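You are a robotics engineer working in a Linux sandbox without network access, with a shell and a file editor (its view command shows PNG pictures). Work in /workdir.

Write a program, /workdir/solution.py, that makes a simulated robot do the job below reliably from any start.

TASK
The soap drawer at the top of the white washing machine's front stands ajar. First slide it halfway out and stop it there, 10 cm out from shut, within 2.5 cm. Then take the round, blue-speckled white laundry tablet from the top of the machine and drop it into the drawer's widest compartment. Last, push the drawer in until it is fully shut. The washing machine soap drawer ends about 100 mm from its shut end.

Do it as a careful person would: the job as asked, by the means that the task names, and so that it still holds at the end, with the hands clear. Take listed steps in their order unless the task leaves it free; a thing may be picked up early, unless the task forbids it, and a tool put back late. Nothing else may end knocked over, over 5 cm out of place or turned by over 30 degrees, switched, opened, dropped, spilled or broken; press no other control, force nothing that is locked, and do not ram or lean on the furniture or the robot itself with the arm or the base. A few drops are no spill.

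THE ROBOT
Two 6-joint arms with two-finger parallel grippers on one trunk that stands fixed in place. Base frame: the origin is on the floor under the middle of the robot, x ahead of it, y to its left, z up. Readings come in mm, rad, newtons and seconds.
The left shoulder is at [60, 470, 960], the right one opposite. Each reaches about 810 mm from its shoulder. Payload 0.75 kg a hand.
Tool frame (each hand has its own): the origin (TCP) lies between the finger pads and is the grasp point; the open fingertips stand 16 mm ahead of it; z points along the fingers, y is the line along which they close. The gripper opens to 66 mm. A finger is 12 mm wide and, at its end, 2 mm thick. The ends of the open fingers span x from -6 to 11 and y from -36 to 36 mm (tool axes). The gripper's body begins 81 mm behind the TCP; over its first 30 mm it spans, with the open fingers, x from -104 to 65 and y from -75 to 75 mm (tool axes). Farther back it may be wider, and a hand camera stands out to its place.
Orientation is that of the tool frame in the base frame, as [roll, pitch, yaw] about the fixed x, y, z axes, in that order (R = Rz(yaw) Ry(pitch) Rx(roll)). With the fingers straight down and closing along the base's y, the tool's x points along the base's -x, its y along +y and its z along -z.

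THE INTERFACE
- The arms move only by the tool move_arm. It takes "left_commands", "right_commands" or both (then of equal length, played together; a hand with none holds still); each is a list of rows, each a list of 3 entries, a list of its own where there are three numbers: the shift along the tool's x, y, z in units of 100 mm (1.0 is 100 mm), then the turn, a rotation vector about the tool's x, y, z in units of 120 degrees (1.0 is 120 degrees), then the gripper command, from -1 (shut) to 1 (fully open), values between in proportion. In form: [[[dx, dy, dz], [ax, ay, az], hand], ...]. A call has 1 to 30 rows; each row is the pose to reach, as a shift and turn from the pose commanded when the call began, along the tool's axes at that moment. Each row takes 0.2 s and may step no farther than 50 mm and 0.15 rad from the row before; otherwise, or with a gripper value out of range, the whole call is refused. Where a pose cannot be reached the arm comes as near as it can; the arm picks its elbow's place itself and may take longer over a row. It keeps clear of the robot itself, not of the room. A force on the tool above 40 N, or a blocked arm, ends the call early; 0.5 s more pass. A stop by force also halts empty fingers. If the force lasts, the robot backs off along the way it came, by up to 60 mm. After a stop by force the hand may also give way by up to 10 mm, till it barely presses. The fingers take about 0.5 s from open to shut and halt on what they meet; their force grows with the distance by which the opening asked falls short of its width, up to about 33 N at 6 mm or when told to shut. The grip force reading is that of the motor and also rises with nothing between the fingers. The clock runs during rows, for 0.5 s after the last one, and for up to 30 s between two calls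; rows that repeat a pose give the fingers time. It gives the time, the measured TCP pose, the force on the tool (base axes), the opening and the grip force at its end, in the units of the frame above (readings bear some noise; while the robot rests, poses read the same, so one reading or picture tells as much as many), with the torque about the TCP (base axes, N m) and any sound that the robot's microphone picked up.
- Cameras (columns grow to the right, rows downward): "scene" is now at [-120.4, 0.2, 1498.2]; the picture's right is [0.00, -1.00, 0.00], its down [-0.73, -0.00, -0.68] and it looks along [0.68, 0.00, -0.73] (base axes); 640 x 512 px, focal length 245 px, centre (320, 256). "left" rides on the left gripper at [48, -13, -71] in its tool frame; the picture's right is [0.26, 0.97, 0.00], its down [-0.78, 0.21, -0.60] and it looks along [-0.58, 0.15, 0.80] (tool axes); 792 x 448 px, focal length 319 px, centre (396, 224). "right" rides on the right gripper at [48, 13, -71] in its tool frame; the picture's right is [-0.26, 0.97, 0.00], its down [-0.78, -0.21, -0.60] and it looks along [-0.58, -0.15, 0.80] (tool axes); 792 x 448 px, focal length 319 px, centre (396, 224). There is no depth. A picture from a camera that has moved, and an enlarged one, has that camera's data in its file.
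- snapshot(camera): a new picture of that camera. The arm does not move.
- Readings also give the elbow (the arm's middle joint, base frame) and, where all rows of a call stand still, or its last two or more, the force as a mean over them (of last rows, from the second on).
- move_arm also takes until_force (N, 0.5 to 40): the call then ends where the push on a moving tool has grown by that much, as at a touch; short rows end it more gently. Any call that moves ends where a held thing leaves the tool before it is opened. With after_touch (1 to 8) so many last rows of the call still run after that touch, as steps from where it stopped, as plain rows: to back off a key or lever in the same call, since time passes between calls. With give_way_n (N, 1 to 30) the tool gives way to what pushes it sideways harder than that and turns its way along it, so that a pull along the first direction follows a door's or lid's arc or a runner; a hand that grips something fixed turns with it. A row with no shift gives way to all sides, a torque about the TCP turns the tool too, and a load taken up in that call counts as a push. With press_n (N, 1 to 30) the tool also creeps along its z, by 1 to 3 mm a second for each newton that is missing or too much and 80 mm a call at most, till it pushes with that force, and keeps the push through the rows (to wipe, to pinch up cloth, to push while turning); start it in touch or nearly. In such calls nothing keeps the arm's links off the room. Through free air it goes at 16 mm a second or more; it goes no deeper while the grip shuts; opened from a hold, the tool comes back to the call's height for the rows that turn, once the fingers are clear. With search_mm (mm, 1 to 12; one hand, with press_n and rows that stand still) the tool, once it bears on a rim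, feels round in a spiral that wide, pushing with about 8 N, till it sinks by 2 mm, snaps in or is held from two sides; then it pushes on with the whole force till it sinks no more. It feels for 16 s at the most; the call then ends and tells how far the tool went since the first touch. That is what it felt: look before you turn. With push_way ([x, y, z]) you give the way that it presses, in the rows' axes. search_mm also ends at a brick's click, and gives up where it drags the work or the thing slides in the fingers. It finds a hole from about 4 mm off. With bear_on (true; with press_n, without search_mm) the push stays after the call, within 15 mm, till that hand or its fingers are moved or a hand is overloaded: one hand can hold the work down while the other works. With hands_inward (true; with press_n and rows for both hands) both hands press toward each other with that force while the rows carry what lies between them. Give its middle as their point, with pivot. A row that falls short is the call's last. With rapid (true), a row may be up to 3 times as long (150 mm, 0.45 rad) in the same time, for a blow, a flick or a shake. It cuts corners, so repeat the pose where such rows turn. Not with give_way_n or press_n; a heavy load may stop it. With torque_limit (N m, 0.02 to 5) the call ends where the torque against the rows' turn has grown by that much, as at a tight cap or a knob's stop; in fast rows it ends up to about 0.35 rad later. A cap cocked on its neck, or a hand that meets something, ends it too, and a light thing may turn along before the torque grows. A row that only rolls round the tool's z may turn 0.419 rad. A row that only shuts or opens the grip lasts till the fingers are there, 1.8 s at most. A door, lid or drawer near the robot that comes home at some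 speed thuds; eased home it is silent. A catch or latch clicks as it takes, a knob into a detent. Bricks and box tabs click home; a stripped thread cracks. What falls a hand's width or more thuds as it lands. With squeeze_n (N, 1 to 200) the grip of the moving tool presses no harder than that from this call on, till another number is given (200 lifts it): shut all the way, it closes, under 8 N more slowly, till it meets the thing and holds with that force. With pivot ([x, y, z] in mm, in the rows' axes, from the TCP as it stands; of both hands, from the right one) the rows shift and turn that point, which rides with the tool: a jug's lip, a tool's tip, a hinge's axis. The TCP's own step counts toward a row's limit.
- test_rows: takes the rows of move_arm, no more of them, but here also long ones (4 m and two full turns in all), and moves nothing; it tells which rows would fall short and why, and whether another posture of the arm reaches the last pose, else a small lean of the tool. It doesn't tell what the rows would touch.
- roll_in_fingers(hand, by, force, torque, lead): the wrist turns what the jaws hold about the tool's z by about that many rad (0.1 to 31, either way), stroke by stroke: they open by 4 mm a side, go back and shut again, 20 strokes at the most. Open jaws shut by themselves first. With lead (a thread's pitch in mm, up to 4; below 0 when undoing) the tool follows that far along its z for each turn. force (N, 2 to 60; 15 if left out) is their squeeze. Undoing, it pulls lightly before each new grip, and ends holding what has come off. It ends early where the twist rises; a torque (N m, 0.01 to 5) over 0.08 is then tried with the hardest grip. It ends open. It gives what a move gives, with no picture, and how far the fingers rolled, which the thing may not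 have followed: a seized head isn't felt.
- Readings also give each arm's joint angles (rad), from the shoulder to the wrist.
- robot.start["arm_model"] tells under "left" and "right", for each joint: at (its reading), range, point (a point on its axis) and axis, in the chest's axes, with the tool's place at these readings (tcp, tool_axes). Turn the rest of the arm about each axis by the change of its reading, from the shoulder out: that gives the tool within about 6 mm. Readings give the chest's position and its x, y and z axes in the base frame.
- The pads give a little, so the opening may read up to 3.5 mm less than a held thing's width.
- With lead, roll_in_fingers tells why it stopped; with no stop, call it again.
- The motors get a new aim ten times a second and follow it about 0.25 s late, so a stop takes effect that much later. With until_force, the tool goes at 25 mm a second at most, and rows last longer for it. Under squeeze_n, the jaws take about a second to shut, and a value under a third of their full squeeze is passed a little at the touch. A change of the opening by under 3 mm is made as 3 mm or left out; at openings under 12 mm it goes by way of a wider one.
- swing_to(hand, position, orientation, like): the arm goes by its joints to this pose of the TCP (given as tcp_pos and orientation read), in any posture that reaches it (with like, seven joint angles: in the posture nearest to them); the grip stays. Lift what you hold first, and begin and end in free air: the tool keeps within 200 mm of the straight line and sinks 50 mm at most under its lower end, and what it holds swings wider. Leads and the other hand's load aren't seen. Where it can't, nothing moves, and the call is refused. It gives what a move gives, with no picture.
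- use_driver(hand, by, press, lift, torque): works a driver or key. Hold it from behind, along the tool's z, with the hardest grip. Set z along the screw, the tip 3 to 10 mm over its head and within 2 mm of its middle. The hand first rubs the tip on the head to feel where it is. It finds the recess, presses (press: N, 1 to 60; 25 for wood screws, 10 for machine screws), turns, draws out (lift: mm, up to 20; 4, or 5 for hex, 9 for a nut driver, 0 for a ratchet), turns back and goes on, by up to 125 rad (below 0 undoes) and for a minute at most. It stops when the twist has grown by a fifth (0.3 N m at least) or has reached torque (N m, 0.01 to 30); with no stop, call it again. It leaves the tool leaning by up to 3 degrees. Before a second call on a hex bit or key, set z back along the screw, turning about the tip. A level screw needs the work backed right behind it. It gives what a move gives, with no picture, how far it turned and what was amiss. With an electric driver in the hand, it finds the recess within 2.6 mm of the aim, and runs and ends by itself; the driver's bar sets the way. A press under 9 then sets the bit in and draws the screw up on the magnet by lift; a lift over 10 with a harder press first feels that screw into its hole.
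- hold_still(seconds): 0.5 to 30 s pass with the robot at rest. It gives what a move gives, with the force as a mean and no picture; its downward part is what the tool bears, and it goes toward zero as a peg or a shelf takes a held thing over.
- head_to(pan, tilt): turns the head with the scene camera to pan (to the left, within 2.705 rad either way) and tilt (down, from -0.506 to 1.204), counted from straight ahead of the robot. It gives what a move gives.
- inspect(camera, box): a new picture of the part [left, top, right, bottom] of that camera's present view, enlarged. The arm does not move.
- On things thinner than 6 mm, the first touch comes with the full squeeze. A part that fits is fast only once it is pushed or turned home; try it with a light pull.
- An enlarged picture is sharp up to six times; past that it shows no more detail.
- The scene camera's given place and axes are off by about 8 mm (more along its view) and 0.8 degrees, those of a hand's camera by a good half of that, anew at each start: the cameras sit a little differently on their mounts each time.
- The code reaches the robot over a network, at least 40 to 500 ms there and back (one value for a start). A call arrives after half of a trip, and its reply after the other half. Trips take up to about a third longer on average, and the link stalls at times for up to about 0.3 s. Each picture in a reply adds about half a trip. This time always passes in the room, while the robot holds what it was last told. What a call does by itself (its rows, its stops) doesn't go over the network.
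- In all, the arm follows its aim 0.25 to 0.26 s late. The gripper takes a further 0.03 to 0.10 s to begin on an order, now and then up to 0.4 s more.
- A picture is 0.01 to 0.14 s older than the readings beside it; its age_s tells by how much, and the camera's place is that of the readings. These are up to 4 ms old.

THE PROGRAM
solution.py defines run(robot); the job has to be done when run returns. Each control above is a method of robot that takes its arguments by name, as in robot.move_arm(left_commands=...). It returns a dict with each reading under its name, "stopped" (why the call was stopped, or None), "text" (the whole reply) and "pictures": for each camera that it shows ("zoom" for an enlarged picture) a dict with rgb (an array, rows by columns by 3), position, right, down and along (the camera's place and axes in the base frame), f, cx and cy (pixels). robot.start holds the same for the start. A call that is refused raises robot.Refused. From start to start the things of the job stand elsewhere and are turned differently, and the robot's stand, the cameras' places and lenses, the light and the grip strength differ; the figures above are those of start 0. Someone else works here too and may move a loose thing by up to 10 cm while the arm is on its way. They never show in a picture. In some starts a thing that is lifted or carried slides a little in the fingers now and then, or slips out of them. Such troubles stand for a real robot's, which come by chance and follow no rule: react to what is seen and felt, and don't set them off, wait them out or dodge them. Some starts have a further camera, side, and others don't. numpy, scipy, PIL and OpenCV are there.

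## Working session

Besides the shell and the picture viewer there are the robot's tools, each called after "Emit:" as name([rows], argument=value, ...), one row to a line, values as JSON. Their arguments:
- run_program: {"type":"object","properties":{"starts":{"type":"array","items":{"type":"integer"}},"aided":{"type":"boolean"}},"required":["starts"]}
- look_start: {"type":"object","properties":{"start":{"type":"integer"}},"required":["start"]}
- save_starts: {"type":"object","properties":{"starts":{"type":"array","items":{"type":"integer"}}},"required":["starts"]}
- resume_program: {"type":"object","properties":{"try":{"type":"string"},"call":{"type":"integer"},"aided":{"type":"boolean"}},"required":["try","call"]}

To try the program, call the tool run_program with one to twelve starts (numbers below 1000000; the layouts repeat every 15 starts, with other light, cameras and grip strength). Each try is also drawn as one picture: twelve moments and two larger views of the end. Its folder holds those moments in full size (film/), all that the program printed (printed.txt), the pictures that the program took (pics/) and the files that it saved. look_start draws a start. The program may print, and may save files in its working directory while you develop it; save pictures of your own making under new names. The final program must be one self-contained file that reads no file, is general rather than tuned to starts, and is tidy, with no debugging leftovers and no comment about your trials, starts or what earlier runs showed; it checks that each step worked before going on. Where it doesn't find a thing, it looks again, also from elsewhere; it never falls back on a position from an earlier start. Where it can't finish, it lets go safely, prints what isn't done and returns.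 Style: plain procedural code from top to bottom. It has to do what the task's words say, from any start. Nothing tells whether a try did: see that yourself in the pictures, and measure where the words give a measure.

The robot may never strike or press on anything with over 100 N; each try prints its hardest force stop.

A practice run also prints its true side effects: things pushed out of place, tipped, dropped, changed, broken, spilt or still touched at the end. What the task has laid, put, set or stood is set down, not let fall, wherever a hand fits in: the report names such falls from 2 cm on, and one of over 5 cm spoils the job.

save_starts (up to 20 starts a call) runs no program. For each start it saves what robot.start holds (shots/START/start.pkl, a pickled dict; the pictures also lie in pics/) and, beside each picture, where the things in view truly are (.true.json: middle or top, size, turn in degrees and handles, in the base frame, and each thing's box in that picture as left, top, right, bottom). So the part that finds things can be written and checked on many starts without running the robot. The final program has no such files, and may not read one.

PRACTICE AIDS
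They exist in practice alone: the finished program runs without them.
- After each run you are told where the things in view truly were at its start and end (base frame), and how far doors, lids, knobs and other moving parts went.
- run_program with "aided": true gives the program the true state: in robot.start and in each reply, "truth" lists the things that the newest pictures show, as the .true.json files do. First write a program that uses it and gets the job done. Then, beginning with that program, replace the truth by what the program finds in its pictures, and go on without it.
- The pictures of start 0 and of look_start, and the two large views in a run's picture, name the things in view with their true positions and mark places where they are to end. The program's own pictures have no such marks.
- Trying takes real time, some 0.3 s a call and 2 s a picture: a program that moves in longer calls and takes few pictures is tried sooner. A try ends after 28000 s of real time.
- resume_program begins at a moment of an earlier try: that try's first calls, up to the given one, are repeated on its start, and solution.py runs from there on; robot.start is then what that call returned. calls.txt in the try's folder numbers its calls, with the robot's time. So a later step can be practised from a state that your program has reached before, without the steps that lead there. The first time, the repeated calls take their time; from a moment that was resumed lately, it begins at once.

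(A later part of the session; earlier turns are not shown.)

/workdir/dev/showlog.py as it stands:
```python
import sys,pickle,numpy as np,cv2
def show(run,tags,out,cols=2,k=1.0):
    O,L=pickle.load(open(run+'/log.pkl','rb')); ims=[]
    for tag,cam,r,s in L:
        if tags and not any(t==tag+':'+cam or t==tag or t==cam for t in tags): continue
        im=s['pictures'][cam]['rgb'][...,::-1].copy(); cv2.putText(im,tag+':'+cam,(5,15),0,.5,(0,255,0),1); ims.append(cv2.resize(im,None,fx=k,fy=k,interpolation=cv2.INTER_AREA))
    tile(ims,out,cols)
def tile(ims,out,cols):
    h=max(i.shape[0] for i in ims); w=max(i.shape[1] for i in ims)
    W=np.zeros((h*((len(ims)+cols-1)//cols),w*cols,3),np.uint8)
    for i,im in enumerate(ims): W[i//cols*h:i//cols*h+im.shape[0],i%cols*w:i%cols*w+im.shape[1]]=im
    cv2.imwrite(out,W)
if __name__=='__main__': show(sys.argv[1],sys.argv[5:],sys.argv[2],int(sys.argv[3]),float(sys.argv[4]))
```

```bash
cd /workdir && wc -l dev/src.py && sed -n 1,330p dev/src.py
```

```text
871 dev/src.py
"""Open the soap drawer halfway, drop the tablet into its widest compartment, and shut it.

Lengths are in mm. Places are given in the machine's frame: its origin lies on the floor under
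the front left corner of the top, x runs into the machine, y to the left and z up.
A "view" is a picture together with its camera's place (eye) and axes.
"""
import itertools
from types import SimpleNamespace

import cv2
import numpy as np
from scipy.spatial import cKDTree
from scipy.spatial.transform import Rotation

X, Y, Z = np.eye(3)
HANDS = ("left", "right")
RANDOM = np.random.default_rng(0)

# The machine's shape, as boxes (low corner, high corner), with the drawer shut.
TOP, RIM, TRAY_FLOOR = 850.0, 815.0, 741.0
SLAB = np.array([[0, -600, 828.5], [552, 0, TOP]])
BODY = np.array([[8, -598, 0], [552, -2, 738]])
PANEL = np.array([[-2, -217, 730], [16.5, -4.4, 825]])
HANDLE = np.array([[-28, -170, 743.4], [8, -50, 766]])
DISPLAY = np.array([[-2.5, -574.5, 781.6], [-2.4, -426, 811.8]])
WALLS = (-27, -112.5, -156.5, -199)
WIDEST = (WALLS[0] + WALLS[1]) / 2
DRAWER_MIDDLE = (PANEL[0, 1] + PANEL[1, 1]) / 2
HALFWAY = 100.0
TABLET_RADIUS, TABLET_HEIGHT = 18.0, 18.0

# The hand's shape in tool axes, from the point between the fingertips (TIP, from the TCP).
# A finger's y counts outward from its inner face.
TIP = np.array([3.5, 0, 16])
FINGER = np.array([[-4.8, 0, 0], [5.1, 0, 0], [5.1, 2, 0], [-26.5, 6, -60], [15.8, 25.3, -53]])
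KNUCKLE = np.array([[-40, 10, -97], [0, 0, -97], [22, 0, -66], [24, 32, -66], [20, 42, -85], [-30, 42, -90]])
PALM = np.array([[-108, -35, -97], [-108, 35, -97], [-108, -35, -150], [-108, 35, -150], [-35, -75, -97],
                 [-35, 75, -97], [35, -75, -97], [35, 75, -97], [62, -35, -78], [62, 35, -78]])
FULLY_OPEN, WRIST_TO_TIP, WRIST_REACH = 66.0, 216.0, 575.0


# ---------------------------------------------------------------- geometry

def unit(vectors):
    return vectors / np.maximum(np.linalg.norm(vectors, axis=-1, keepdims=True), 1e-9)


def tilted(towards, lean, heading):
    """Tool axes: fingers down, camera facing `heading`, tips leaning `towards` (all in degrees)."""
    angles = [towards, -lean, heading - towards]
    return Rotation.from_euler("ZYZ", angles, degrees=True).as_matrix() @ np.diag([-1.0, 1, -1])


def bearing(vector):
    return np.degrees(np.arctan2(vector[1], vector[0]))


def lean_of(axes):
    return np.degrees(np.arccos(np.clip(-axes[2, 2], -1, 1)))


def distance_to_boxes(points, boxes):
    """The least distance from any of the points to any of the boxes; below 0 inside one."""
    least = np.inf
    for low, high in boxes:
        beyond = np.maximum(low - points, points - high)
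        least = min(least, (np.linalg.norm(np.maximum(beyond, 0), axis=-1) + np.minimum(beyond.max(-1), 0)).min())
    return least


def hand_points(width):
    """Points on the outside of the hand, in tool axes."""
    finger = np.vstack([np.linspace(FINGER[0], FINGER[3], 13), np.linspace(FINGER[2], FINGER[4], 13),
                        np.linspace(FINGER[0] + 2 * Y, [-22, 24, -55], 13), KNUCKLE]) + Y * width / 2
    return np.vstack([finger, finger * [1, -1, 1], PALM])


def view_of(picture):
    axes = np.array([picture["right"], picture["down"], picture["along"]], float).T
    return dict(rgb=np.asarray(picture["rgb"]), eye=np.array(picture["position"], float),
                axes=Rotation.from_matrix(axes).as_matrix(), f=picture["f"],
                centre=np.array([picture["cx"], picture["cy"]], float))


def seen_from(view, origin, axes):
    """The same view, in the frame with this origin and these axes."""
    return dict(view, eye=(view["eye"] - origin) @ axes, axes=axes.T @ view["axes"])


def project(view, points):
    local = (points - view["eye"]) @ view["axes"]
    return view["centre"] + view["f"] * local[..., :2] / np.maximum(local[..., 2:], 1.0)


def back_project(view, pixels, axis, level):
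    """Where the rays through the pixels meet the plane on which coordinate `axis` equals `level`."""
    flat = (pixels - view["centre"]) / view["f"]
    rays = np.concatenate([flat, np.ones_like(flat[..., :1])], -1) @ view["axes"].T
    return view["eye"] + rays * (level - view["eye"][axis]) / rays[..., axis:axis + 1]


# ---------------------------------------------------------------- fitting known edges to a picture
# An edge is (start, end, direction of its darker side, whether it slides with the drawer).

def box_outline(box, radius, eye):
    """The edges that outline a rounded box as seen from the eye."""
    low, high = box[0] + radius, box[1] - radius
    for along, side_a, side_b in itertools.product((X, Y, Z), (-1, 1), (-1, 1)):
        face_a, face_b = np.roll(along, 1) * side_a, np.roll(along, 2) * side_b
        start = np.where(face_a + face_b > 0, high, low)
        end = start + (high - low) * along
        if ((eye - start) @ face_a > radius) != ((eye - start) @ face_b > radius):
            out = unit(np.cross(along, start - eye))
            out *= np.sign(out @ (face_a + face_b))
            yield start + radius * out, end + radius * out, out


def machine_edges(eye, opening):
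    """The machine's edges, and the boxes that can hide them."""
    panel, handle = PANEL - opening * X, HANDLE - opening * X
    edges = [(*edge, False) for edge in box_outline(SLAB, 4, eye)]
    edges += [(*edge, True) for edge in (*box_outline(panel, 4, eye), *box_outline(handle, 0, eye))]
    if eye[0] < -300:
        edges += [(start, end, -out, False) for start, end, out in box_outline(DISPLAY, 0, eye)]
        for x, dark in ((handle[0, 0], -X), (panel[0, 0] - 3, X)):
            edges.append((np.array([x, *handle[1, 1:]]), np.array([x, handle[0, 1], handle[1, 2]]), dark, True))
    for y, side in itertools.product(WALLS, (-1.5, 1.5)):
        edges.append((np.array([28 - opening, y + side, RIM]), np.array([28, y + side, RIM]), Y * side, False))
    return edges, [SLAB, BODY, panel, handle]


def finger_edges(eye, width):
    edges = []
    for side, (i, j) in itertools.product((-1, 1), ((0, 1), (0, 3), (2, 4))):
        corners = (FINGER + Y * width / 2) * [1, side, 1]
        inward = unit(np.cross(corners[j] - corners[i], corners[i] - eye))
        edges.append((corners[i], corners[j], inward * np.sign(inward @ (corners.mean(0) - corners[i])), False))
    return edges, []


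def behind_boxes(eye, points, boxes):
    hidden = np.zeros(len(points), bool)
    for box in boxes:
        crossings = (box + [[1.6], [-1.6]] - eye)[:, None] / (points - eye + 1e-9)
        enter, leave = crossings.min(0).max(1), crossings.max(0).min(1)
        hidden |= (enter < leave) & (enter < 1) & (leave > 0)
    return hidden


def sample_edges(view, edges, boxes, spacing):
    """Points along the visible edges, their normals in the picture, and whether they slide."""
    samples = []
    size = np.array(view["rgb"].shape[1::-1])
    for start, end, dark, slides in edges:
        points = np.linspace(start, end, int(np.linalg.norm(end - start)) + 2)
        pixels = project(view, points)
        keep = ((points - view["eye"]) @ view["axes"][:, 2] > 25) & ~behind_boxes(view["eye"], points, boxes)
        keep &= ((pixels > -40) & (pixels < size + 40)).all(1)
        points, pixels = points[keep], pixels[keep]
        if len(points) < 3:
            continue
        normal = unit(pixels[-1] - pixels[0])[::-1] * [1, -1]
        normal *= np.sign(normal @ (project(view, points[0] + dark) - pixels[0]))
        stretch = (np.linalg.norm(pixels - pixels[0], axis=1) / spacing + 0.5).astype(int)
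        samples += [[*points[k], *normal, slides] for k in np.unique(stretch, return_index=True)[1][1:]]
    samples = np.array(samples).reshape(-1, 6)
    return samples[:, :3], samples[:, 3:5], samples[:, 5:]


def picture_edges(view, covered=None, contrast=0.012):
    """The picture's edge pixels, searchable by place and by the direction of their darker side."""
    grey = cv2.GaussianBlur(np.log(view["rgb"].mean(2, dtype=np.float32) + 25), (0, 0), 1.2)
    covered = np.zeros(grey.shape, bool) if covered is None else covered
    gx, gy = ((cv2.Sobel(grey, cv2.CV_32F, k, 1 - k) * 1250).astype(np.int16) for k in (1, 0))
    v, u = np.nonzero((cv2.Canny(gx, gy, contrast * 1e4, contrast * 2e4, L2gradient=True) > 0) & ~covered)
    pixels, normals = np.c_[u, v] + 0.5, -unit(np.c_[gx[v, u], gy[v, u]].astype(float))
    return SimpleNamespace(pixels=pixels, normals=normals, covered=covered, tree=cKDTree(np.c_[pixels, 30 * normals]))


def match(view, found, model, pivot, spread, guesses, reach, spacing):
    """Shift, turn (about the pivot) and slide a model until its edges lie on the found ones.

    `spread` is the expected size of these seven corrections. Many guesses are refined together,
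    while the distance within which an edge attracts shrinks from `reach` pixels.
    """
    points, normals, slides = sample_edges(view, *model, spacing)
    if len(points) < 10 or len(found.pixels) < 10:
        return SimpleNamespace(view=view, slide=0.0, score=-np.inf, quality=0.0)
    size, spread = np.array(found.covered.shape[::-1]), np.array(spread, float)

    def place(corrections):
        turns = Rotation.from_rotvec(corrections[:, 3:6]).as_matrix()
        local = points - pivot - slides * X * corrections[:, None, 6:]
        return project(view, local @ turns.transpose(0, 2, 1) + pivot + corrections[:, None, :3])

    slope = ((place(np.diag(spread) / 100) - project(view, points)) * normals).sum(2).T * 100
    state = np.vstack([np.zeros(7), RANDOM.normal(size=(guesses, 7))])
    for width in np.geomspace(reach, 1.5, 16):
        pixels = place(state * spread)
        cells = np.clip(pixels, 0, size - 1).astype(int)
        visible = (np.abs(pixels - size / 2) < size / 2 - 3).all(2) & ~found.covered[cells[..., 1], cells[..., 0]]
        near = found.tree.query(np.concatenate([pixels, np.broadcast_to(30 * normals, pixels.shape)], 2), eps=0.3)[1]
        gap = found.pixels[near] - pixels
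        across = (gap * normals).sum(2)
        miss = across ** 2 + np.maximum((gap ** 2).sum(2) - across ** 2 - 9, 0)
        support = visible * ((found.normals[near] * normals).sum(2) > 0.92) / (1 + miss / width ** 2) ** 2
        scores = (support - 0.25 * visible).sum(1) - (state ** 2).sum(1) / 2
        weighted = support[:, None] * slope.T / width ** 2
        state += np.linalg.solve(weighted @ slope + np.eye(7), weighted @ across[..., None] - state[..., None])[..., 0]
        order = np.argsort(-scores)
        state = state[order[:max(3, int(len(state) * 0.75))]]
    best, correction = order[0], state[0] * spread
    turn = Rotation.from_rotvec(correction[3:6]).as_matrix()
    return SimpleNamespace(view=seen_from(view, pivot + correction[:3] - turn @ pivot, turn), slide=correction[6],
                           score=scores[best], quality=support[best].sum() / max(visible[best].sum(), 600 / spacing))


def fit_machine(view, found, opening, pivot, spread, guesses, reach):
    """Correct the view's place and the drawer's opening, roughly first and then finely."""
    rough = match(view, found, machine_edges(view["eye"], opening), pivot, spread, guesses, reach, 14)
    opening += rough.slide
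    fine = match(rough.view, found, machine_edges(rough.view["eye"], opening), pivot,
                 np.minimum(spread, [4, 4, 4, 0.02, 0.02, 0.02, 3]), 30, 5, 7)
    fine.opening = opening + fine.slide
    return fine


# ---------------------------------------------------------------- finding the tablet and the bottle

def log_colours(view):
    return np.log(cv2.GaussianBlur(view["rgb"].astype(np.float32), (0, 0), 0.9) + 10)


def is_purple(colours):
    return np.minimum(colours[..., 0], colours[..., 2]) - colours[..., 1] > 0.25


def blueness(colours):
    return colours[..., 2] - colours[..., 0]


def colours_at(colours, pixels):
    return cv2.remap(colours, (pixels - 0.5).astype(np.float32), None, cv2.INTER_LINEAR, borderValue=[np.nan] * 3)


def circle_round(axis):
    side = unit(np.cross(axis, [3, 1, -1]))
    angles = np.linspace(0, 2 * np.pi, 32, endpoint=False)[:, None]
    return np.cos(angles) * side + np.sin(angles) * np.cross(axis, side)


def speckle_density(colours):
    """For a picture with one pixel to the millimetre: how thickly small blue spots lie round each pixel."""
    red, green, blue = np.exp(colours).transpose(2, 0, 1)
    excess = (blue - red * np.exp(np.median(np.nan_to_num(blueness(colours), nan=-0.2)))) / (green + 30)
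    xx, yy, xy = (cv2.Sobel(cv2.GaussianBlur(excess, (9, 9), 1.5), cv2.CV_32F, *order) / 4
                  for order in ((2, 0), (0, 2), (1, 1)))
    spots = np.nan_to_num(-(xx + yy) / 2 - np.hypot((xx - yy) / 2, xy))
    return cv2.GaussianBlur(np.clip(spots * 1000 - 1, 0, 6), (0, 0), 12, borderType=cv2.BORDER_CONSTANT)


def tablet_outline(view, centre, axis):
    """Evenly spaced pixels on the outline of a tablet, counted from its centre, and their outward normals."""
    rims = [circle_round(axis) * (TABLET_RADIUS - inset) + side * axis * (TABLET_HEIGHT / 2 - 2 + inset)
            for inset in (0, 2) for side in (-1, 1)]
    hull = cv2.convexHull((project(view, centre + np.vstack(rims)) - project(view, centre)).astype(np.float32))[:, 0]
    lengths = np.cumsum(np.linalg.norm(hull - np.roll(hull, 1, 0), axis=1))
    pixels = np.transpose([np.interp(np.arange(48) / 48, lengths / lengths[-1], part, period=1) for part in hull.T])
    return pixels, unit(np.roll(pixels, -1, 0) - np.roll(pixels, 1, 0))[:, ::-1] * [1, -1]


def fit_tablet(view, colours, pixel, axis, level, slack):
    """Move a tablet about near a pixel until its outline lies on a sharp edge with plain ground outside."""
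    height = TABLET_HEIGHT / 2 if axis[2] else TABLET_RADIUS
    centres = back_project(view, pixel, 2, level + height)[None]
    for spread, gap, count in ((1, 1.2, 8000), (0.15, 0.7, 1500), (0.05, 0.5, 500)):
        outline, normals = tablet_outline(view, centres[0], axis)
        depth = (centres[0] - view["eye"]) @ view["axes"][:, 2]
        rays, noise = np.resize(centres, (count, 3)) - view["eye"], spread * RANDOM.uniform(-1, 1, (count, 3))
        drops = rays[:, 2:] + 3 * slack * noise[:, 2:]
        rays += 12 * noise[:, :2] @ view["axes"][:, :2].T
        rays *= drops / rays[:, 2:]
        sizes = depth / (rays @ view["axes"][:, 2])
        pixels = project(view, view["eye"] + rays)[:, None] + sizes[:, None, None] * outline
        inside, outside, beyond = (colours_at(colours, pixels + k * normals * gap * view["f"] / depth)
                                   for k in (-1, 1, 3))
        edge, unrest = (np.tanh(np.hypot(blueness(step), 0.8 * step[..., 1]) / 0.125)
                        for step in (inside - outside, beyond - outside))
        scores = np.nan_to_num(edge - unrest / 2 + np.tanh(blueness(inside - outside) / 0.08) / 2).mean(1)
        centres = view["eye"] + rays[np.argsort(-scores)[:10]]
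    return SimpleNamespace(centre=centres[0], height=height, axis=axis, score=scores.max())


def find_tablet(view, covered, low, high, level, slack):
    """The best place for the tablet within an area of a surface whose level is known to within `slack`."""
    colours = log_colours(view)
    too_colourful = (is_purple(colours) | (blueness(colours) > np.median(blueness(colours)) + 1.15)).astype(np.uint8)
    colours[covered | (cv2.erode(cv2.dilate(too_colourful, np.ones((21, 21))), np.ones((17, 17))) > 0)] = np.nan
    x, y = np.meshgrid(np.arange(low[0], high[0]), np.arange(low[1], high[1]))
    places = np.dstack([x, y, np.full(x.shape, level + TABLET_HEIGHT / 2)])
    density = speckle_density(colours_at(colours, project(view, places)))
    place = places.reshape(-1, 3)[density.argmax()]
    if density.max() < 0.25:
        return SimpleNamespace(centre=place, sure=False)
    on_edge = [np.array([np.cos(angle), np.sin(angle), 0]) for angle in np.radians(range(0, 180, 20))]
    fit = max((fit_tablet(view, colours, project(view, place), axis, level, slack) for axis in [Z, *on_edge]),
              key=lambda fit: fit.score + 0.1 * fit.axis[2])
    fit.speckle, fit.bluer = density.max(), np.linalg.norm(project(view, place) - project(view, fit.centre)) / view['f'] * np.linalg.norm(place - view['eye'])
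    fit.sure = fit.score > 0.58
    return fit


def find_bottles(view):
    """Boxes round the purple detergent bottles that stand on the machine."""
    count, labels, stats, _ = cv2.connectedComponentsWithStats(is_purple(log_colours(view)).astype(np.uint8))
    boxes = []
    for label in range(1, count):
        if stats[label, cv2.CC_STAT_AREA] > 0.004 * view["f"] ** 2:
            pixels = np.argwhere(labels == label)[:, ::-1] + 0.5
            front = back_project(view, pixels, 2, TOP)[:, 0].min()
            across = back_project(view, pixels, 0, front + 45)[:, 1]
            boxes.append(np.array([[front, across.min(), TOP], [front + 95, across.max(), TOP + 290]]))
    return boxes


# ---------------------------------------------------------------- moving the arms
# The joints are soft, so each hand has an aim (what it was told) apart from its reading, and the
# reading is off by a shift and a turn, which the hand's camera measures.

def read_pose(job, hand):
```

```bash
cd /workdir && sed -n 330,900p dev/src.py
```

```text
def read_pose(job, hand):
    axes = Rotation.from_euler("xyz", job.reading[hand + "_orientation"]).as_matrix()
    return np.array(job.reading[hand + "_tcp_pos"], float) + axes @ TIP, axes


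def pose(job, hand):
    """Where the fingertips are, and the tool's axes, in the machine's frame."""
    tip, axes = read_pose(job, hand)
    return (tip - job.origin) @ job.axes + job.shift[hand], job.turn[hand] @ job.axes.T @ axes


def aimed_at(job, hand):
    return (job.aim[hand][0] - job.origin) @ job.axes + job.shift[hand]


def shoulder(job, hand):
    return (job.shoulder[hand] - job.origin) @ job.axes


def grip_width(job, hand):
    return job.reading[hand + "_grip_width"]


def within_reach(base, tip, axes):
    """The axes, leaned away from the shoulder as far as it takes to reach the tip; None if no lean does."""
    hinge = unit(np.cross(tip - base, Z))
    while np.linalg.norm(tip - WRIST_TO_TIP * axes[:, 2] - base) > WRIST_REACH:
        axes = Rotation.from_rotvec(hinge * 0.01).as_matrix() @ axes
        if lean_of(axes) > 62:
            return None
    return axes


def command(job, hand, tip, axes, step=35, hold=0, **options):
    """Drive a hand in a straight line to a pose in the base frame; tells whether nothing stopped it."""
    axes = within_reach(job.shoulder[hand], tip, axes)
    if axes is None:
        raise RuntimeError("the place is out of reach")
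    old_tip, old_axes = job.aim[hand]
    shift = (tip - axes @ TIP - old_tip + old_axes @ TIP) @ old_axes
    turn = Rotation.from_matrix(old_axes.T @ axes).as_rotvec()
    count = int(min(30 - hold, np.ceil(max(1, np.linalg.norm(shift) / step, np.linalg.norm(turn) / 0.11))))
    rows = [[(shift * k / count / 100).tolist(), (turn * k / count / np.radians(120)).tolist(),
             float(2 * job.grip[hand] / FULLY_OPEN - 1)] for k in range(1, count + 1)]
    job.reading = job.robot.move_arm(**{hand + "_commands": rows + rows[-1:] * hold}, **options)
    job.aim[hand] = read_pose(job, hand) if job.reading["stopped"] else (tip, axes)
    return not job.reading["stopped"]


def move(job, hand, tip, axes=None, **options):
    axes = job.aim[hand][1] if axes is None else job.axes @ job.turn[hand].T @ axes
    return command(job, hand, job.origin + job.axes @ (tip - job.shift[hand]), axes, **options)


def nudge(job, hand, by, axes=None, step=10):
    return move(job, hand, aimed_at(job, hand) + by, axes, step=step)


def set_grip(job, hand, width, **options):
    job.grip[hand] = min(width, FULLY_OPEN)
    return command(job, hand, *job.aim[hand], **options)


def settle(job, hand, goal, tolerance=(2, 2, 5)):
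    """Take out what the soft joints leave between the fingertips and a goal in free air."""
    for _ in range(6):
        tip = pose(job, hand)[0]
        held_off = tip - aimed_at(job, hand)
        if (np.abs(goal - tip) < tolerance).all() or held_off[2] > 16 or np.linalg.norm(held_off) > 45:
            break
        if not nudge(job, hand, np.clip(goal - tip, [-25, -25, -10], 25)):
            return False
    return True


def lower(job, hand, goal):
    """Go down to a goal in short steps, and halt on whatever the fingers meet."""
    for _ in range(25):
        before = pose(job, hand)[0]
        left = goal - before
        if left[2] > -1.5:
            break
        by = left * min(1, 10 / -left[2])
        if not nudge(job, hand, by):
            return False
        tip = pose(job, hand)[0]
        pressed = tip[2] - aimed_at(job, hand)[2]
        if pressed > 22 or (pressed > 11 and (tip - before)[2] > 0.35 * by[2]):
            break
    return True


def rise(job, hand, height):
    """Go straight up until the fingertips are at least this high."""
    for _ in range(3):
        tip = pose(job, hand)[0]
        if tip[2] < height:
            aim = aimed_at(job, hand)
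            move(job, hand, np.array([aim[0], aim[1], max(height + 32, aim[2] + 10)]), step=15)


def park(job, hand):
    """Take a hand to the robot's side, out of the head's view of the machine."""
    place = job.shoulder[hand] * [1, 1.1, 1] + [190, 0, 100]
    if not any(command(job, hand, place, tilted(0, 0, 0)) for _ in range(3)):
        raise RuntimeError(f"the {hand} arm is held up")


def withdraw(job, hand):
    """Rise clear of the machine, come back in front of it and park."""
    rise(job, hand, TOP + 50)
    aim = aimed_at(job, hand)
    if aim[0] > 0:
        move(job, hand, aim + aim[0] * unit((shoulder(job, hand) - aim) * [1, 1, 0]) + 20 * Z)
    job.grip[hand] = FULLY_OPEN
    park(job, hand)


def nearer_hand(job, place):
    return min(HANDS, key=lambda hand: np.linalg.norm(place - shoulder(job, hand)))


# ---------------------------------------------------------------- looking

def zoom(job, view, middle, half_width):
    """An enlarged part of the head's view round a place, in the frame that `view` is in."""
    size = np.array(view["rgb"].shape[1::-1])
    half = np.minimum(half_width * view["f"] / ((middle - view["eye"]) @ view["axes"][:, 2]) * size / size[0], size / 2)
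    centre = np.clip(project(view, middle), half, size - half)
    picture = job.robot.inspect(camera="scene", box=[int(v) for v in (*(centre - half), *(centre + half))])
    return dict(view_of(picture["pictures"]["zoom"]), eye=view["eye"], axes=view["axes"])


def locate_machine(job):
    """Find the machine in the head's view, turning the head if need be, and set up its frame."""
    pivot = np.array([0, -200, TOP])
    for pan, tilt in ((-0.15, 0.8), (0.1, 0.7), (-0.5, 0.7), (0.5, 0.7)):
        job.reading = job.robot.head_to(pan=pan, tilt=tilt)
        whole = view_of(job.robot.snapshot(camera="scene")["pictures"]["scene"])
        ahead = back_project(whole, whole["centre"], 2, TOP)
        wide = zoom(job, whole, ahead, 700)
        found = picture_edges(wide)
        fits = [fit_machine(seen_from(wide, ahead * [1, 1, 0] + [x, y, 0], np.eye(3)), found, 40, pivot,
                            [45, 45, 5, 0.01, 0.01, 0.1, 8], 60, 20)
                for x, y in itertools.product(range(-250, 101, 110), range(-50, 651, 100))]
        best = max(fits, key=lambda fit: fit.score)
        close = zoom(job, dict(whole, eye=best.view["eye"], axes=best.view["axes"]), np.array([120, -300, TOP]), 420)
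        fit = fit_machine(close, picture_edges(close), best.opening, pivot, [8, 8, 8, 0.012, 0.012, 0.012, 8], 60, 10)
        if fit.quality > 0.55:
            job.scene = dict(whole, eye=fit.view["eye"], axes=fit.view["axes"])
            yaw = bearing(whole["axes"] @ job.scene["axes"].T @ X)
            job.axes = Rotation.from_euler("z", yaw, degrees=True).as_matrix()
            job.origin = back_project(whole, project(job.scene, pivot), 2, TOP) - job.axes @ pivot
            return
    raise RuntimeError("the washing machine was not found")


def measure_drawer(job):
    """How far the drawer stands out, as the head sees it."""
    for half_width in (190, 260, 150):
        middle = np.array([-30, DRAWER_MIDDLE, RIM])
        view = zoom(job, job.scene, middle, half_width)
        found = picture_edges(view)
        best = max((fit_machine(view, found, opening, middle, [1, 1, 1, 0.003, 0.003, 0.003, 6], 8, 8)
                    for opening in range(0, 201, 10)), key=lambda fit: fit.score)
        if best.quality > 0.4:
            job.opening = best.opening
            return job.opening
    raise RuntimeError("the drawer could not be made out")


def survey_top(job):
    """The tablet on the machine's top (None if the head sees none) and the bottles there."""
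    view = zoom(job, job.scene, np.array([150, -300, TOP + 40]), 430)
    bottles = find_bottles(view)
    covered = np.zeros(view["rgb"].shape[:2], np.uint8)
    for _ in range(3):
        place = find_tablet(view, covered > 0, SLAB[0], SLAB[1], TOP, 1).centre
        close = zoom(job, job.scene, place, 150)
        tablet = find_tablet(close, False, place - 35, place + 35, TOP, 1)
        if tablet.sure:
            return tablet, bottles
        cv2.circle(covered, project(view, place).astype(int).tolist(), 25, 1, -1)
    return None, bottles


def hand_view(job, hand):
    """A picture from a hand's camera, in the machine's frame, and the pixels that the fingers cover.

    The fingers in the picture tell how the camera really sits on the hand.
    """
    view = seen_from(view_of(job.robot.snapshot(camera=hand)["pictures"][hand]), *read_pose(job, hand))
    width = grip_width(job, hand)
    if width > 40 and (hand not in job.mount or job.mount[hand].quality < 0.8):
        fit = match(view, picture_edges(view, contrast=0.05), finger_edges(view["eye"], width), view["eye"],
                    [4, 4, 4, 0.006, 0.006, 0.006, 1], 400, 20, 5)
        job.mount[hand] = max(fit, job.mount.get(hand, fit), key=lambda mount: mount.quality)
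    if hand in job.mount:
        view = dict(view, eye=job.mount[hand].view["eye"], axes=job.mount[hand].view["axes"])
    parts = [(part + Y * width / 2) * [1, side, 1]
             for side in (-1, 1) for part in (FINGER, np.vstack([FINGER[3:], KNUCKLE]))]
    if holding(job, hand):
        parts.append(np.array(list(itertools.product((-20, 20), (-18, 18), (-14, 6)))))
    covered = np.zeros(view["rgb"].shape[:2], np.uint8)
    for part in parts:
        cv2.fillConvexPoly(covered, cv2.convexHull(project(view, part).astype(np.int32)), 1)
    tip, axes = pose(job, hand)
    view = dict(view, eye=tip + axes @ view["eye"], axes=axes @ view["axes"])
    return view, cv2.dilate(covered, np.ones((11, 11))) > 0


def locate_hand(job, hand, doubt):
    """Correct a hand's readings by the machine's edges in its camera; tells whether they fitted.

    `doubt` is how far the fingertips may be from where they are thought to be.
    """
    view, covered = hand_view(job, hand)
    tip = pose(job, hand)[0]
    fit = fit_machine(view, picture_edges(view, covered), job.opening, tip,
                      [doubt, doubt, doubt / 2, doubt / 250, doubt / 250, doubt / 250, 1], 1000, 2 * doubt)
    if fit.quality < 0.42:
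        return False
    turn = fit.view["axes"] @ view["axes"].T
    job.shift[hand] = job.shift[hand] + fit.view["eye"] + turn @ (tip - view["eye"]) - tip
    job.turn[hand] = turn @ job.turn[hand]
    return True


def look_from(job, hand, tip, axes, doubt):
    """Go to a pose over the drawer and locate the hand there, or from close by."""
    for aside in ([0, 0, 0], [-20, 15, 20], [-10, -25, 35]):
        if not move(job, hand, tip + aside, axes, step=25, hold=1):
            return False
        if locate_hand(job, hand, doubt):
            return True
        doubt = 12
    return False


def search_top(job):
    """The tablet on the top, as a hand's camera finds it from the front; None if neither does."""
    for hand, y in zip(HANDS, (-130, -400)):
        located = look_from(job, hand, np.array([-30, y, TOP + 120]), tilted(0, 10, 0), 12)
        tablet = find_tablet(*hand_view(job, hand), *SLAB, TOP, 4 if located else 12)
        withdraw(job, hand)
        if tablet.sure:
            return tablet
    return None


def look_for_tablet(job, hand, near):
    """The tablet as a hand sees it, if it is still near a place; its size corrects the hand's height."""
    tablet = find_tablet(*hand_view(job, hand), np.maximum(near - 75, SLAB[0] - 25), near + 75, TOP, 7)
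    if not tablet.sure or np.linalg.norm((tablet.centre - near)[:2]) > 45:
        return None
    error = Z * (TOP + tablet.height - tablet.centre[2])
    job.shift[hand] = job.shift[hand] + error
    tablet.centre += error
    return tablet


def tablet_in_drawer(job):
    """Whether a hand's camera finds the tablet on the floor of the widest compartment."""
    hand = nearer_hand(job, np.array([0, WIDEST, TOP]))
    low, high = np.array([PANEL[1, 0] - job.opening, WALLS[1]]), np.array([75, WALLS[0]])
    middle = np.array([(PANEL[1, 0] - job.opening) / 2, WIDEST, TOP + 60])
    seen = any(look_from(job, hand, middle + ahead * X, tilted(0, 0, heading), 8)
               and find_tablet(*hand_view(job, hand), low, high, TRAY_FLOOR, 4).sure
               for ahead, heading in ((0, -90 if hand == "left" else 90), (-35, 0), (0, 0)))
    withdraw(job, hand)
    return seen


# ---------------------------------------------------------------- the drawer

def pull_drawer(job, target):
    """Put one finger behind the drawer's front and draw it out to the target."""
    hand = nearer_hand(job, np.array([0, WIDEST, TOP]))
    axes = tilted(0, 20, -90 if hand == "left" else 90)
    if look_from(job, hand, np.array([-15 - job.opening, DRAWER_MIDDLE, TOP + 80]), tilted(0, 14, 0), 12):
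        job.grip[hand] = 45
        back = PANEL[1, 0] - job.opening
        entry = np.array([back + min(11.5, -back / 2), WIDEST, TOP + 14])
        axes = within_reach(shoulder(job, hand), entry + 30 * Z, axes)
        to_rear_finger = axes[:, 1] * np.sign(axes[0, 1]) * (job.grip[hand] / 2 + 1)
        hover = entry - to_rear_finger
        if look_from(job, hand, hover + 35 * Z, axes, 6):
            move(job, hand, hover + 10 * Z)
            settle(job, hand, hover + 6 * Z)
            locate_hand(job, hand, 3)
            settle(job, hand, hover + 3 * Z, (1.5, 4, 6))
            lower(job, hand, hover - Z * (entry[2] - RIM + 5))
            if (pose(job, hand)[0] + to_rear_finger)[2] < PANEL[1, 2] - 8:
                nudge(job, hand, np.array([-min(30, (target - job.opening) / 2), 0, 12]), step=6)
                for _ in range(5):
                    tip, axes = pose(job, hand)
                    finger = tip + to_rear_finger
                    touch = finger + axes[:, 2] * (PANEL[1, 2] - 2 - finger[2]) / axes[2, 2]
                    missing = target - (PANEL[1, 0] - touch[0])
                    if missing < 2 or not nudge(job, hand, -X * min(missing, 40), step=6):
                        break
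                nudge(job, hand, 8 * X)
    withdraw(job, hand)


def push_drawer(job, target):
    """Push on the drawer's front until it stands at the target, or at 0 until it clicks; tells whether it did click."""
    hand = nearer_hand(job, np.array([0, DRAWER_MIDDLE, TOP]))
    start = np.array([PANEL[0, 0] - job.opening - 28, DRAWER_MIDDLE, 803])
    end = np.array([PANEL[0, 0] - target + FINGER[0, 0], DRAWER_MIDDLE, 803])
    clicked = False
    if look_from(job, hand, start + [15, 0, 120], tilted(0, 12, 0), 10):
        job.grip[hand] = 20
        move(job, hand, start + 55 * Z)
        settle(job, hand, start + 45 * Z, (3, 5, 10))
        lower(job, hand, start)
        if pose(job, hand)[0][2] < PANEL[1, 2] - 12:
            # The tool leans further on the way, so that the fingers stay clear of the top's edge.
            free = nudge(job, hand, X * ((end - pose(job, hand)[0])[0] - 25), tilted(0, 32, 0))
            for _ in range(25):
                tip = pose(job, hand)[0]
                left, pressed = end - tip, (aimed_at(job, hand) - tip)[0]
                if not free or clicked or pressed > 40 or left[0] < (2 if target else -10):
                    break
                # Yielding to the sideways force leaves more of the robot's force limit for the catch.
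                aside = np.clip(0.1 * (job.reading[hand + "_ft_force"] @ job.axes)[1], -2, 2)
                upward = np.clip(left[2], -2, 2) if pressed < 7 else 0
                free = nudge(job, hand, np.array([np.clip(left[0] - 6, 3, 10), aside, upward]), step=5)
                clicked = "click" in job.reading["text"]
            move(job, hand, pose(job, hand)[0] + [-25, 0, 20], step=10)
    withdraw(job, hand)
    return clicked


def open_halfway(job, tolerance):
    for _ in range(5):
        if abs(measure_drawer(job) - HALFWAY) <= tolerance:
            return
        (pull_drawer if job.opening < HALFWAY else push_drawer)(job, HALFWAY)
    if abs(measure_drawer(job) - HALFWAY) > tolerance:
        raise RuntimeError(f"the drawer stays {job.opening:.0f} mm out")


def shut_drawer(job):
    measure_drawer(job)
    for _ in range(5):
        clicked = push_drawer(job, 0)
        if measure_drawer(job) < (5 if clicked else 2):
            return
    raise RuntimeError(f"the drawer stays {job.opening:.0f} mm out")


# ---------------------------------------------------------------- the tablet

def holding(job, hand):
    return job.grip[hand] == 0 and TABLET_HEIGHT - 5 < grip_width(job, hand) < 2 * TABLET_RADIUS + 5


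def carry_path(tablet):
    """Low over the top and away from its edges, to the spot just behind the widest compartment."""
    height = tablet[2] + 33
    return [np.array([tablet[0], tablet[1], height]), np.array([max(tablet[0], 55), min(tablet[1], -55), height]),
            np.array([45, WIDEST, height])]


def approach_path(tablet, axes):
    """From in front of the machine to where the camera has the tablet in good view."""
    look = tablet + axes @ [22, 0, -75] + 15 * Z
    return [look - 160 * unit(axes[:, 2] * [1, 1, 0]) + 50 * Z, look]


def plan_grasp(job, tablet, bottles):
    """The hand and tool axes that reach the tablet with little lean and keep clear of the bottles."""
    plans = []
    for hand, swing, lean in itertools.product(HANDS, range(-60, 61, 15), range(10, 49, 3)):
        base = shoulder(job, hand)
        heading = bearing(tablet - base) + swing
        axes = tilted(heading, lean, heading)
        if within_reach(base, tablet + 10 * Z, axes) is not axes:
            continue
        corners = approach_path(tablet, axes) + [tablet] + carry_path(tablet)
        tips = np.vstack([np.linspace(a, b, 5) for a, b in zip(corners, corners[1:])])
        wrist = tablet - WRIST_TO_TIP * axes[:, 2]
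        room = min(distance_to_boxes(tips[:, None] + hand_points(FULLY_OPEN) @ axes.T, bottles),
                   distance_to_boxes(np.linspace(base, wrist, 30), bottles) - 45)
        at_drawer = within_reach(base, corners[-1], axes)
        cost = (lean + 0.15 * abs(swing) + 2 * max(0, 45 - room) + 0.5 * max(0, np.linalg.norm(wrist - base) - 545)
                + (70 if at_drawer is None else lean_of(at_drawer)) / 2)
        if room > 8:
            plans.append((cost, hand, axes))
    if not plans:
        raise RuntimeError("no hand can get at the tablet")
    return min(plans, key=lambda plan: plan[0])[1:]


def pick_tablet(job, hand, axes, tablet):
    """Close in on the tablet, looking again at each stage, and grip it; tells whether it is held."""
    for place in approach_path(tablet.centre, axes):
        if not move(job, hand, place, axes):
            return False
    planned, distance = tablet.centre, 70
    for _ in range(8):
        tablet = look_for_tablet(job, hand, planned)
        if tablet is None:
            return False
        grasp = tablet.centre + axes[:, 2] * 3.5 / -axes[2, 2]
        ahead = (grasp - pose(job, hand)[0]) @ axes
        if distance == 0:
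            if abs(ahead[0]) < 6 and abs(ahead[1]) < 10 and ahead[2] < 7:
                set_grip(job, hand, 0, hold=5, squeeze_n=15)
                return holding(job, hand)
            rise(job, hand, TOP + 30)
            distance = 70
        elif distance < 70 and np.linalg.norm(ahead[:2]) < 9:
            lower(job, hand, grasp)
            distance = 0
        else:
            distance = 32 / -axes[2, 2]
            hover = grasp - axes[:, 2] * distance
            move(job, hand, hover + 6 * Z, step=15)
            settle(job, hand, hover, (2.5, 2.5, 5))
    return False


def release_pose(job, hand):
    """Where the open fingers, just under the rim of the widest compartment, have the most room."""
    middle = np.array([(PANEL[1, 0] - job.opening) / 2, WIDEST, RIM - 7])
    axes = within_reach(shoulder(job, hand), middle + 70 * Z, tilted(0, 6, 0))
    walls = [np.array([[-200, y - 1.5, TRAY_FLOOR], [200, y + 1.5, RIM]]) for y in WALLS[:2]]
    boxes = [SLAB, PANEL - job.opening * X, *walls]
    points = np.vstack([hand_points(grip_width(job, hand) + 9) @ axes.T, (TABLET_RADIUS + 4) * circle_round(Z)])
    points = np.vstack([points, points + 25 * Z])
    places = [middle + [x, y, 0] for x, y in itertools.product(range(-16, 17, 2), range(-12, 13, 2))]
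    room = [distance_to_boxes(points + place, boxes) - 0.1 * np.linalg.norm(place - middle) for place in places]
    return places[np.argmax(room)], axes


def set_down(job, hand):
    """Lower what the hand holds onto what is under it, and let go."""
    lower(job, hand, pose(job, hand)[0] * [1, 1, 0] + Z * (TOP + 4))
    set_grip(job, hand, FULLY_OPEN, hold=2)


def deliver_tablet(job, hand):
    """Carry the held tablet into the widest compartment and let it go; tells whether it got there.

    A hand that cannot reach the drawer only brings the tablet nearer to it, for the other hand.
    """
    path = carry_path(pose(job, hand)[0])
    at_drawer = within_reach(shoulder(job, hand), path[-1], pose(job, hand)[1])
    handing_over = at_drawer is None or lean_of(at_drawer) > 52
    if handing_over:
        path[-1][1] = (shoulder(job, "left")[1] + shoulder(job, "right")[1]) / 2
    if not all(move(job, hand, place, step=15) and holding(job, hand) for place in path) or handing_over:
        return False
    place, axes = release_pose(job, hand)
    over = np.array([*place[:2], path[-1][2]])
    for _ in range(3):
        if not (look_from(job, hand, over, axes, 12) and holding(job, hand)):
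            return False
        if not (settle(job, hand, over - 18 * Z, (2, 2, 8)) and holding(job, hand)):
            return False
        locate_hand(job, hand, 3)
        if not (lower(job, hand, place) and holding(job, hand)):
            return False
        if (np.abs(pose(job, hand)[0] - place) < [12, 12, 8]).all():
            set_grip(job, hand, grip_width(job, hand) + 9, hold=2)
            return True
        rise(job, hand, TOP + 10)
    return False


def let_go(job, hand):
    """End a hold safely: on the top, where the tablet can be picked up again."""
    if holding(job, hand) and pose(job, hand)[0][0] < 30:
        rise(job, hand, TOP + 10)
        move(job, hand, np.array([45, aimed_at(job, hand)[1], TOP + 38]), step=15)
    if holding(job, hand):
        set_down(job, hand)


def load_tablet(job):
    """Move the tablet from the top into the drawer, starting over if it is missed or slips.

    Tells whether it was then seen in the drawer; it may also have rolled out of sight in there.
    """
    slipped_over_drawer = False
    for _ in range(10):
        tablet, bottles = survey_top(job)
        if tablet is None:
            if tablet_in_drawer(job):
                return True
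            tablet = search_top(job)
        if tablet is None:
            if slipped_over_drawer:
                return False
            raise RuntimeError("the tablet is nowhere to be seen")
        hand, axes = plan_grasp(job, tablet.centre, bottles)
        shift, delivered = job.shift[hand], False
        if pick_tablet(job, hand, axes, tablet):
            delivered = deliver_tablet(job, hand)
            slipped_over_drawer = pose(job, hand)[0][0] < -10 and not holding(job, hand)
        else:
            job.shift[hand] = shift
        let_go(job, hand)
        withdraw(job, hand)
        if delivered:
            measure_drawer(job)
            return tablet_in_drawer(job)
        open_halfway(job, 18)
    raise RuntimeError("the tablet could not be carried to the drawer")


# ---------------------------------------------------------------- the job

def run(robot):
    start = robot.start
    job = SimpleNamespace(robot=robot, reading=start, origin=np.zeros(3), axes=np.eye(3), scene=None, opening=None,
                          mount={}, aim={}, grip={}, shift={}, turn={}, shoulder={})
    for hand in HANDS:
        job.aim[hand], job.grip[hand] = read_pose(job, hand), FULLY_OPEN
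        job.shift[hand], job.turn[hand] = np.zeros(3), np.eye(3)
        job.shoulder[hand] = np.add(start["chest position"], start["arm_model"][hand]["point"][1])
    to_do = ["slide the drawer halfway out", "drop the tablet into it", "shut it"]
    try:
        for hand in HANDS:
            park(job, hand)
        locate_machine(job)
        open_halfway(job, 12)
        to_do.pop(0)
        seen = load_tablet(job)
        to_do.pop(0)
        shut_drawer(job)
        print("Done." if seen else "Not confirmed: the tablet left the hand over the drawer, but was not seen in it.")
    except (RuntimeError, robot.Refused) as trouble:
        print(f"Not done: {', '.join(to_do)} ({trouble}).")
        for hand in HANDS:
            try:
                let_go(job, hand)
                withdraw(job, hand)
            except (RuntimeError, robot.Refused) as trouble:
                print(f"The {hand} arm stays where it is ({trouble}).")
```

```bash
cd /workdir && cat dev/tab6.py && cat dev/tab7.py && cat dev/tab2.py && cat dev/tail.py && cat dev/tr.sh && ls runs | tail -50
```

```text
from tab2 import *
R=[]
for k,(name,i,a,o) in enumerate(cases()):
    if k%2!=int(sys.argv[1]) or name=='011:5' and i>84 or name in('011:5','011:6') and a[5]==1 and i>40 or name=='012:27' and i>100: continue
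    a=list(a)
    if a[4]==741: a[2]=a[2]-15; a[3]=a[3]+15
    fit=find_tablet(*a); R.append((name,i,a,o,fit))
pickle.dump(R,open(f'/tmp/r{sys.argv[1]}.pkl','wb'))
from tab2 import *
R=sorted(pickle.load(open('/tmp/r0.pkl','rb'))+pickle.load(open('/tmp/r1.pkl','rb')),key=lambda r:getattr(r[4],'speckle',0))
print(len(R),'without spots',[(r[0],r[1]) for r in R if not hasattr(r[4],'speckle') and r[3].sure]); R=[r for r in R if hasattr(r[4],'speckle')]
print('offset',np.percentile([r[4].bluer for r in R if r[4].score>.7],[50,90,100]).round(1))
low=[r for r in R[36:] if r[4].score<.75 and not (r[2][5]==1 and r[2][3][0]>500)]
tile([crop(r[2][0],r[4],label(r[0],r[1],r[2],r[4])) for r in R[:36]+low[:24]],'/tmp/a.png',12)
import sys; sys.path.insert(0,'/workdir/dev')
from src import *
import src, pickle, glob, time
from showlog import tile
def crop(view,fit,txt,S=130):
    p=project(view,fit.centre); r=view['f']*30/((fit.centre-view['eye'])@view['axes'][:,2]); k=S/2/r
    M=np.array([[k,0,S/2-k*(p[0]-.5)],[0,k,S/2-k*(p[1]-.5)]]); im=cv2.warpAffine(view['rgb'][...,::-1].copy(),M,(S,S))
    for q in tablet_outline(view,fit.centre,fit.axis)[0]: cv2.circle(im,tuple((q*k+S/2).round().astype(int).tolist()),1,(0,255,0) if fit.sure else (0,0,255),-1)
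    for j,t in enumerate(txt):
        cv2.putText(im,t,(2,11+j*(S-14)),0,.38,(0,0,0),3); cv2.putText(im,t,(2,11+j*(S-14)),0,.38,(255,255,255),1)
    return im
def cases(pat='runs/*/tabs.pkl'):
    for f in sorted(glob.glob(pat)):
        for i,a,o in pickle.load(open(f,'rb')): yield f.split('/')[1].replace('_start',':'),i,a,SimpleNamespace(**o)
def label(name,i,a,fit): return [f'{name[2:]}/{i} h{fit.height:.0f} {fit.centre[2]-a[4]-fit.height:+.0f}',f'{fit.score:.2f} {fit.bluer:.2f} {fit.speckle:.2f}']
if __name__=='__main__':
    ims=[]
    for name,i,a,o in cases(sys.argv[1]):
        if name=='011:5' and i>84 or name in('011:5','011:6') and a[5]==1 and i>40: continue
        fit=find_tablet(*a); ims.append(crop(a[0],fit,label(name,i,a,fit)))
    tile(ims,'/tmp/a.png',12)


# ======== debug tail
import pickle, sys, time, traceback
_run = run
_LOG = []
_T = [None]
def _f(x):
    if isinstance(x, np.ndarray): return str(x.round(1).tolist()) if x.size < 5 else 'lean%.0f' % lean_of(x) if x.shape == (3, 3) else '..'
    if isinstance(x, SimpleNamespace): return '{' + ' '.join(f'{k}={_f(v)}' for k, v in vars(x).items() if k in ('centre', 'score', 'quality', 'sure', 'opening', 'height', 'speckle')) + '}'
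    if isinstance(x, (float, np.floating)): return '%.2f' % x
    if isinstance(x, (tuple, list)): return '(' + ' '.join(_f(v) for v in x) + ')'
    if isinstance(x, dict): return ''
    return str(x)
def _wrap(name):
    f = globals()[name]
    def g(*a, **k):
        r = f(*a, **k)
        s = f'{name} {_f([v for v in a if not isinstance(v, SimpleNamespace)]) if name not in ("find_tablet",) else ""} -> {_f(r)}'
        if a and isinstance(a[0], SimpleNamespace) and hasattr(a[0], 'robot'):
            job = a[0]; s = f'[{len(_LOG)}] ' + s
            if len(a) > 1 and isinstance(a[1], str):
                h = a[1]; p = pose(job, h)[0]
                s += f' tip={_f(p)} off={_f(p - aimed_at(job, h))} w={grip_width(job, h)}'
                if name in ('locate_hand', 'look_for_tablet'): s += f' shift={_f(job.shift[h])} turn={_f(np.degrees(Rotation.from_matrix(job.turn[h]).as_rotvec()))} q={_Q[0]:.2f} mq={job.mount[h].quality if h in job.mount else 0:.2f}'
                if name == 'command': s = '    ' + s + f' F={job.reading[h + "_ft_force"]} {job.reading["stopped"] or ""} ' + ' '.join(l for l in job.reading['text'].split('\n') if l.startswith('heard'))
            if name in ('locate_machine',): s += f' O={_f(job.origin)} yaw={bearing(job.axes[:, 0]):.1f} q={_Q[0]:.2f}'
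        print(s, file=_T[0])
        return r
    globals()[name] = g
_Q = [0]
_FITS = []
_fm = fit_machine
def fit_machine(*a):
    r = _fm(*a); _Q[0] = r.quality
    _FITS.append((len(_LOG), r.view['eye'], r.view['axes'], r.opening, r.score, r.quality)); return r
_TABS = []
_ft = find_tablet
def find_tablet(*a):
    o = _ft(*a); _TABS.append((len(_LOG), a, vars(o).copy() | dict(centre=o.centre.copy()))); return o
for _n in 'command locate_machine measure_drawer survey_top find_tablet locate_hand look_for_tablet lower settle plan_grasp pick_tablet deliver_tablet release_pose tablet_in_drawer search_top pull_drawer push_drawer'.split(): _wrap(_n)
class _Proxy:
    def __init__(s, r): s.r = r; s.start = r.start; s.Refused = r.Refused
    def __getattr__(s, n):
        def g(**k):
            r = getattr(s.r, n)(**k); _LOG.append((n, k, r)); return r
        return g
def run(robot):
    _T[0] = open('trace.txt', 'w', buffering=1); t = time.process_time()
    try: _run(_Proxy(robot))
    except Exception: traceback.print_exc(file=sys.stdout)
    finally:
        print('cpu', round(time.process_time() - t), 'calls', len(_LOG), file=_T[0])
        pickle.dump(_TABS, open('tabs.pkl', 'wb'))
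        pickle.dump((robot.start, _LOG, _FITS), open('calls.pkl', 'wb'))
#!/bin/bash
# tr.sh run from to : compact trace
sed -n "${2:-1},${3:-9999}p" /workdir/runs/$1/trace.txt | sed -e 's/command (\(.\)[a-z]* \[[^]]*\] /\1 /' -e 's/) -> True//' -e 's/\.[0-9]\([],]\)/\1/g' -e 's/, /,/g' -e 's/height=//' -e 's/^    / /' | cut -c1-210
002_start2
003_start2
004_start2
005_start2
006_start0
006_start11
006_start5
006_start8
007_start0
007_start1
007_start12
007_start13
007_start4
007_start7
007_start9
008_start0
008_start13
008_start9
009_start12
009_start13
009_start5
010_start13
010_start5
011_start1
011_start3
011_start4
011_start5
011_start6
011_start8
012_start15
012_start17
012_start22
012_start25
012_start26
012_start27
012_start29
012_start5
012_start6
```

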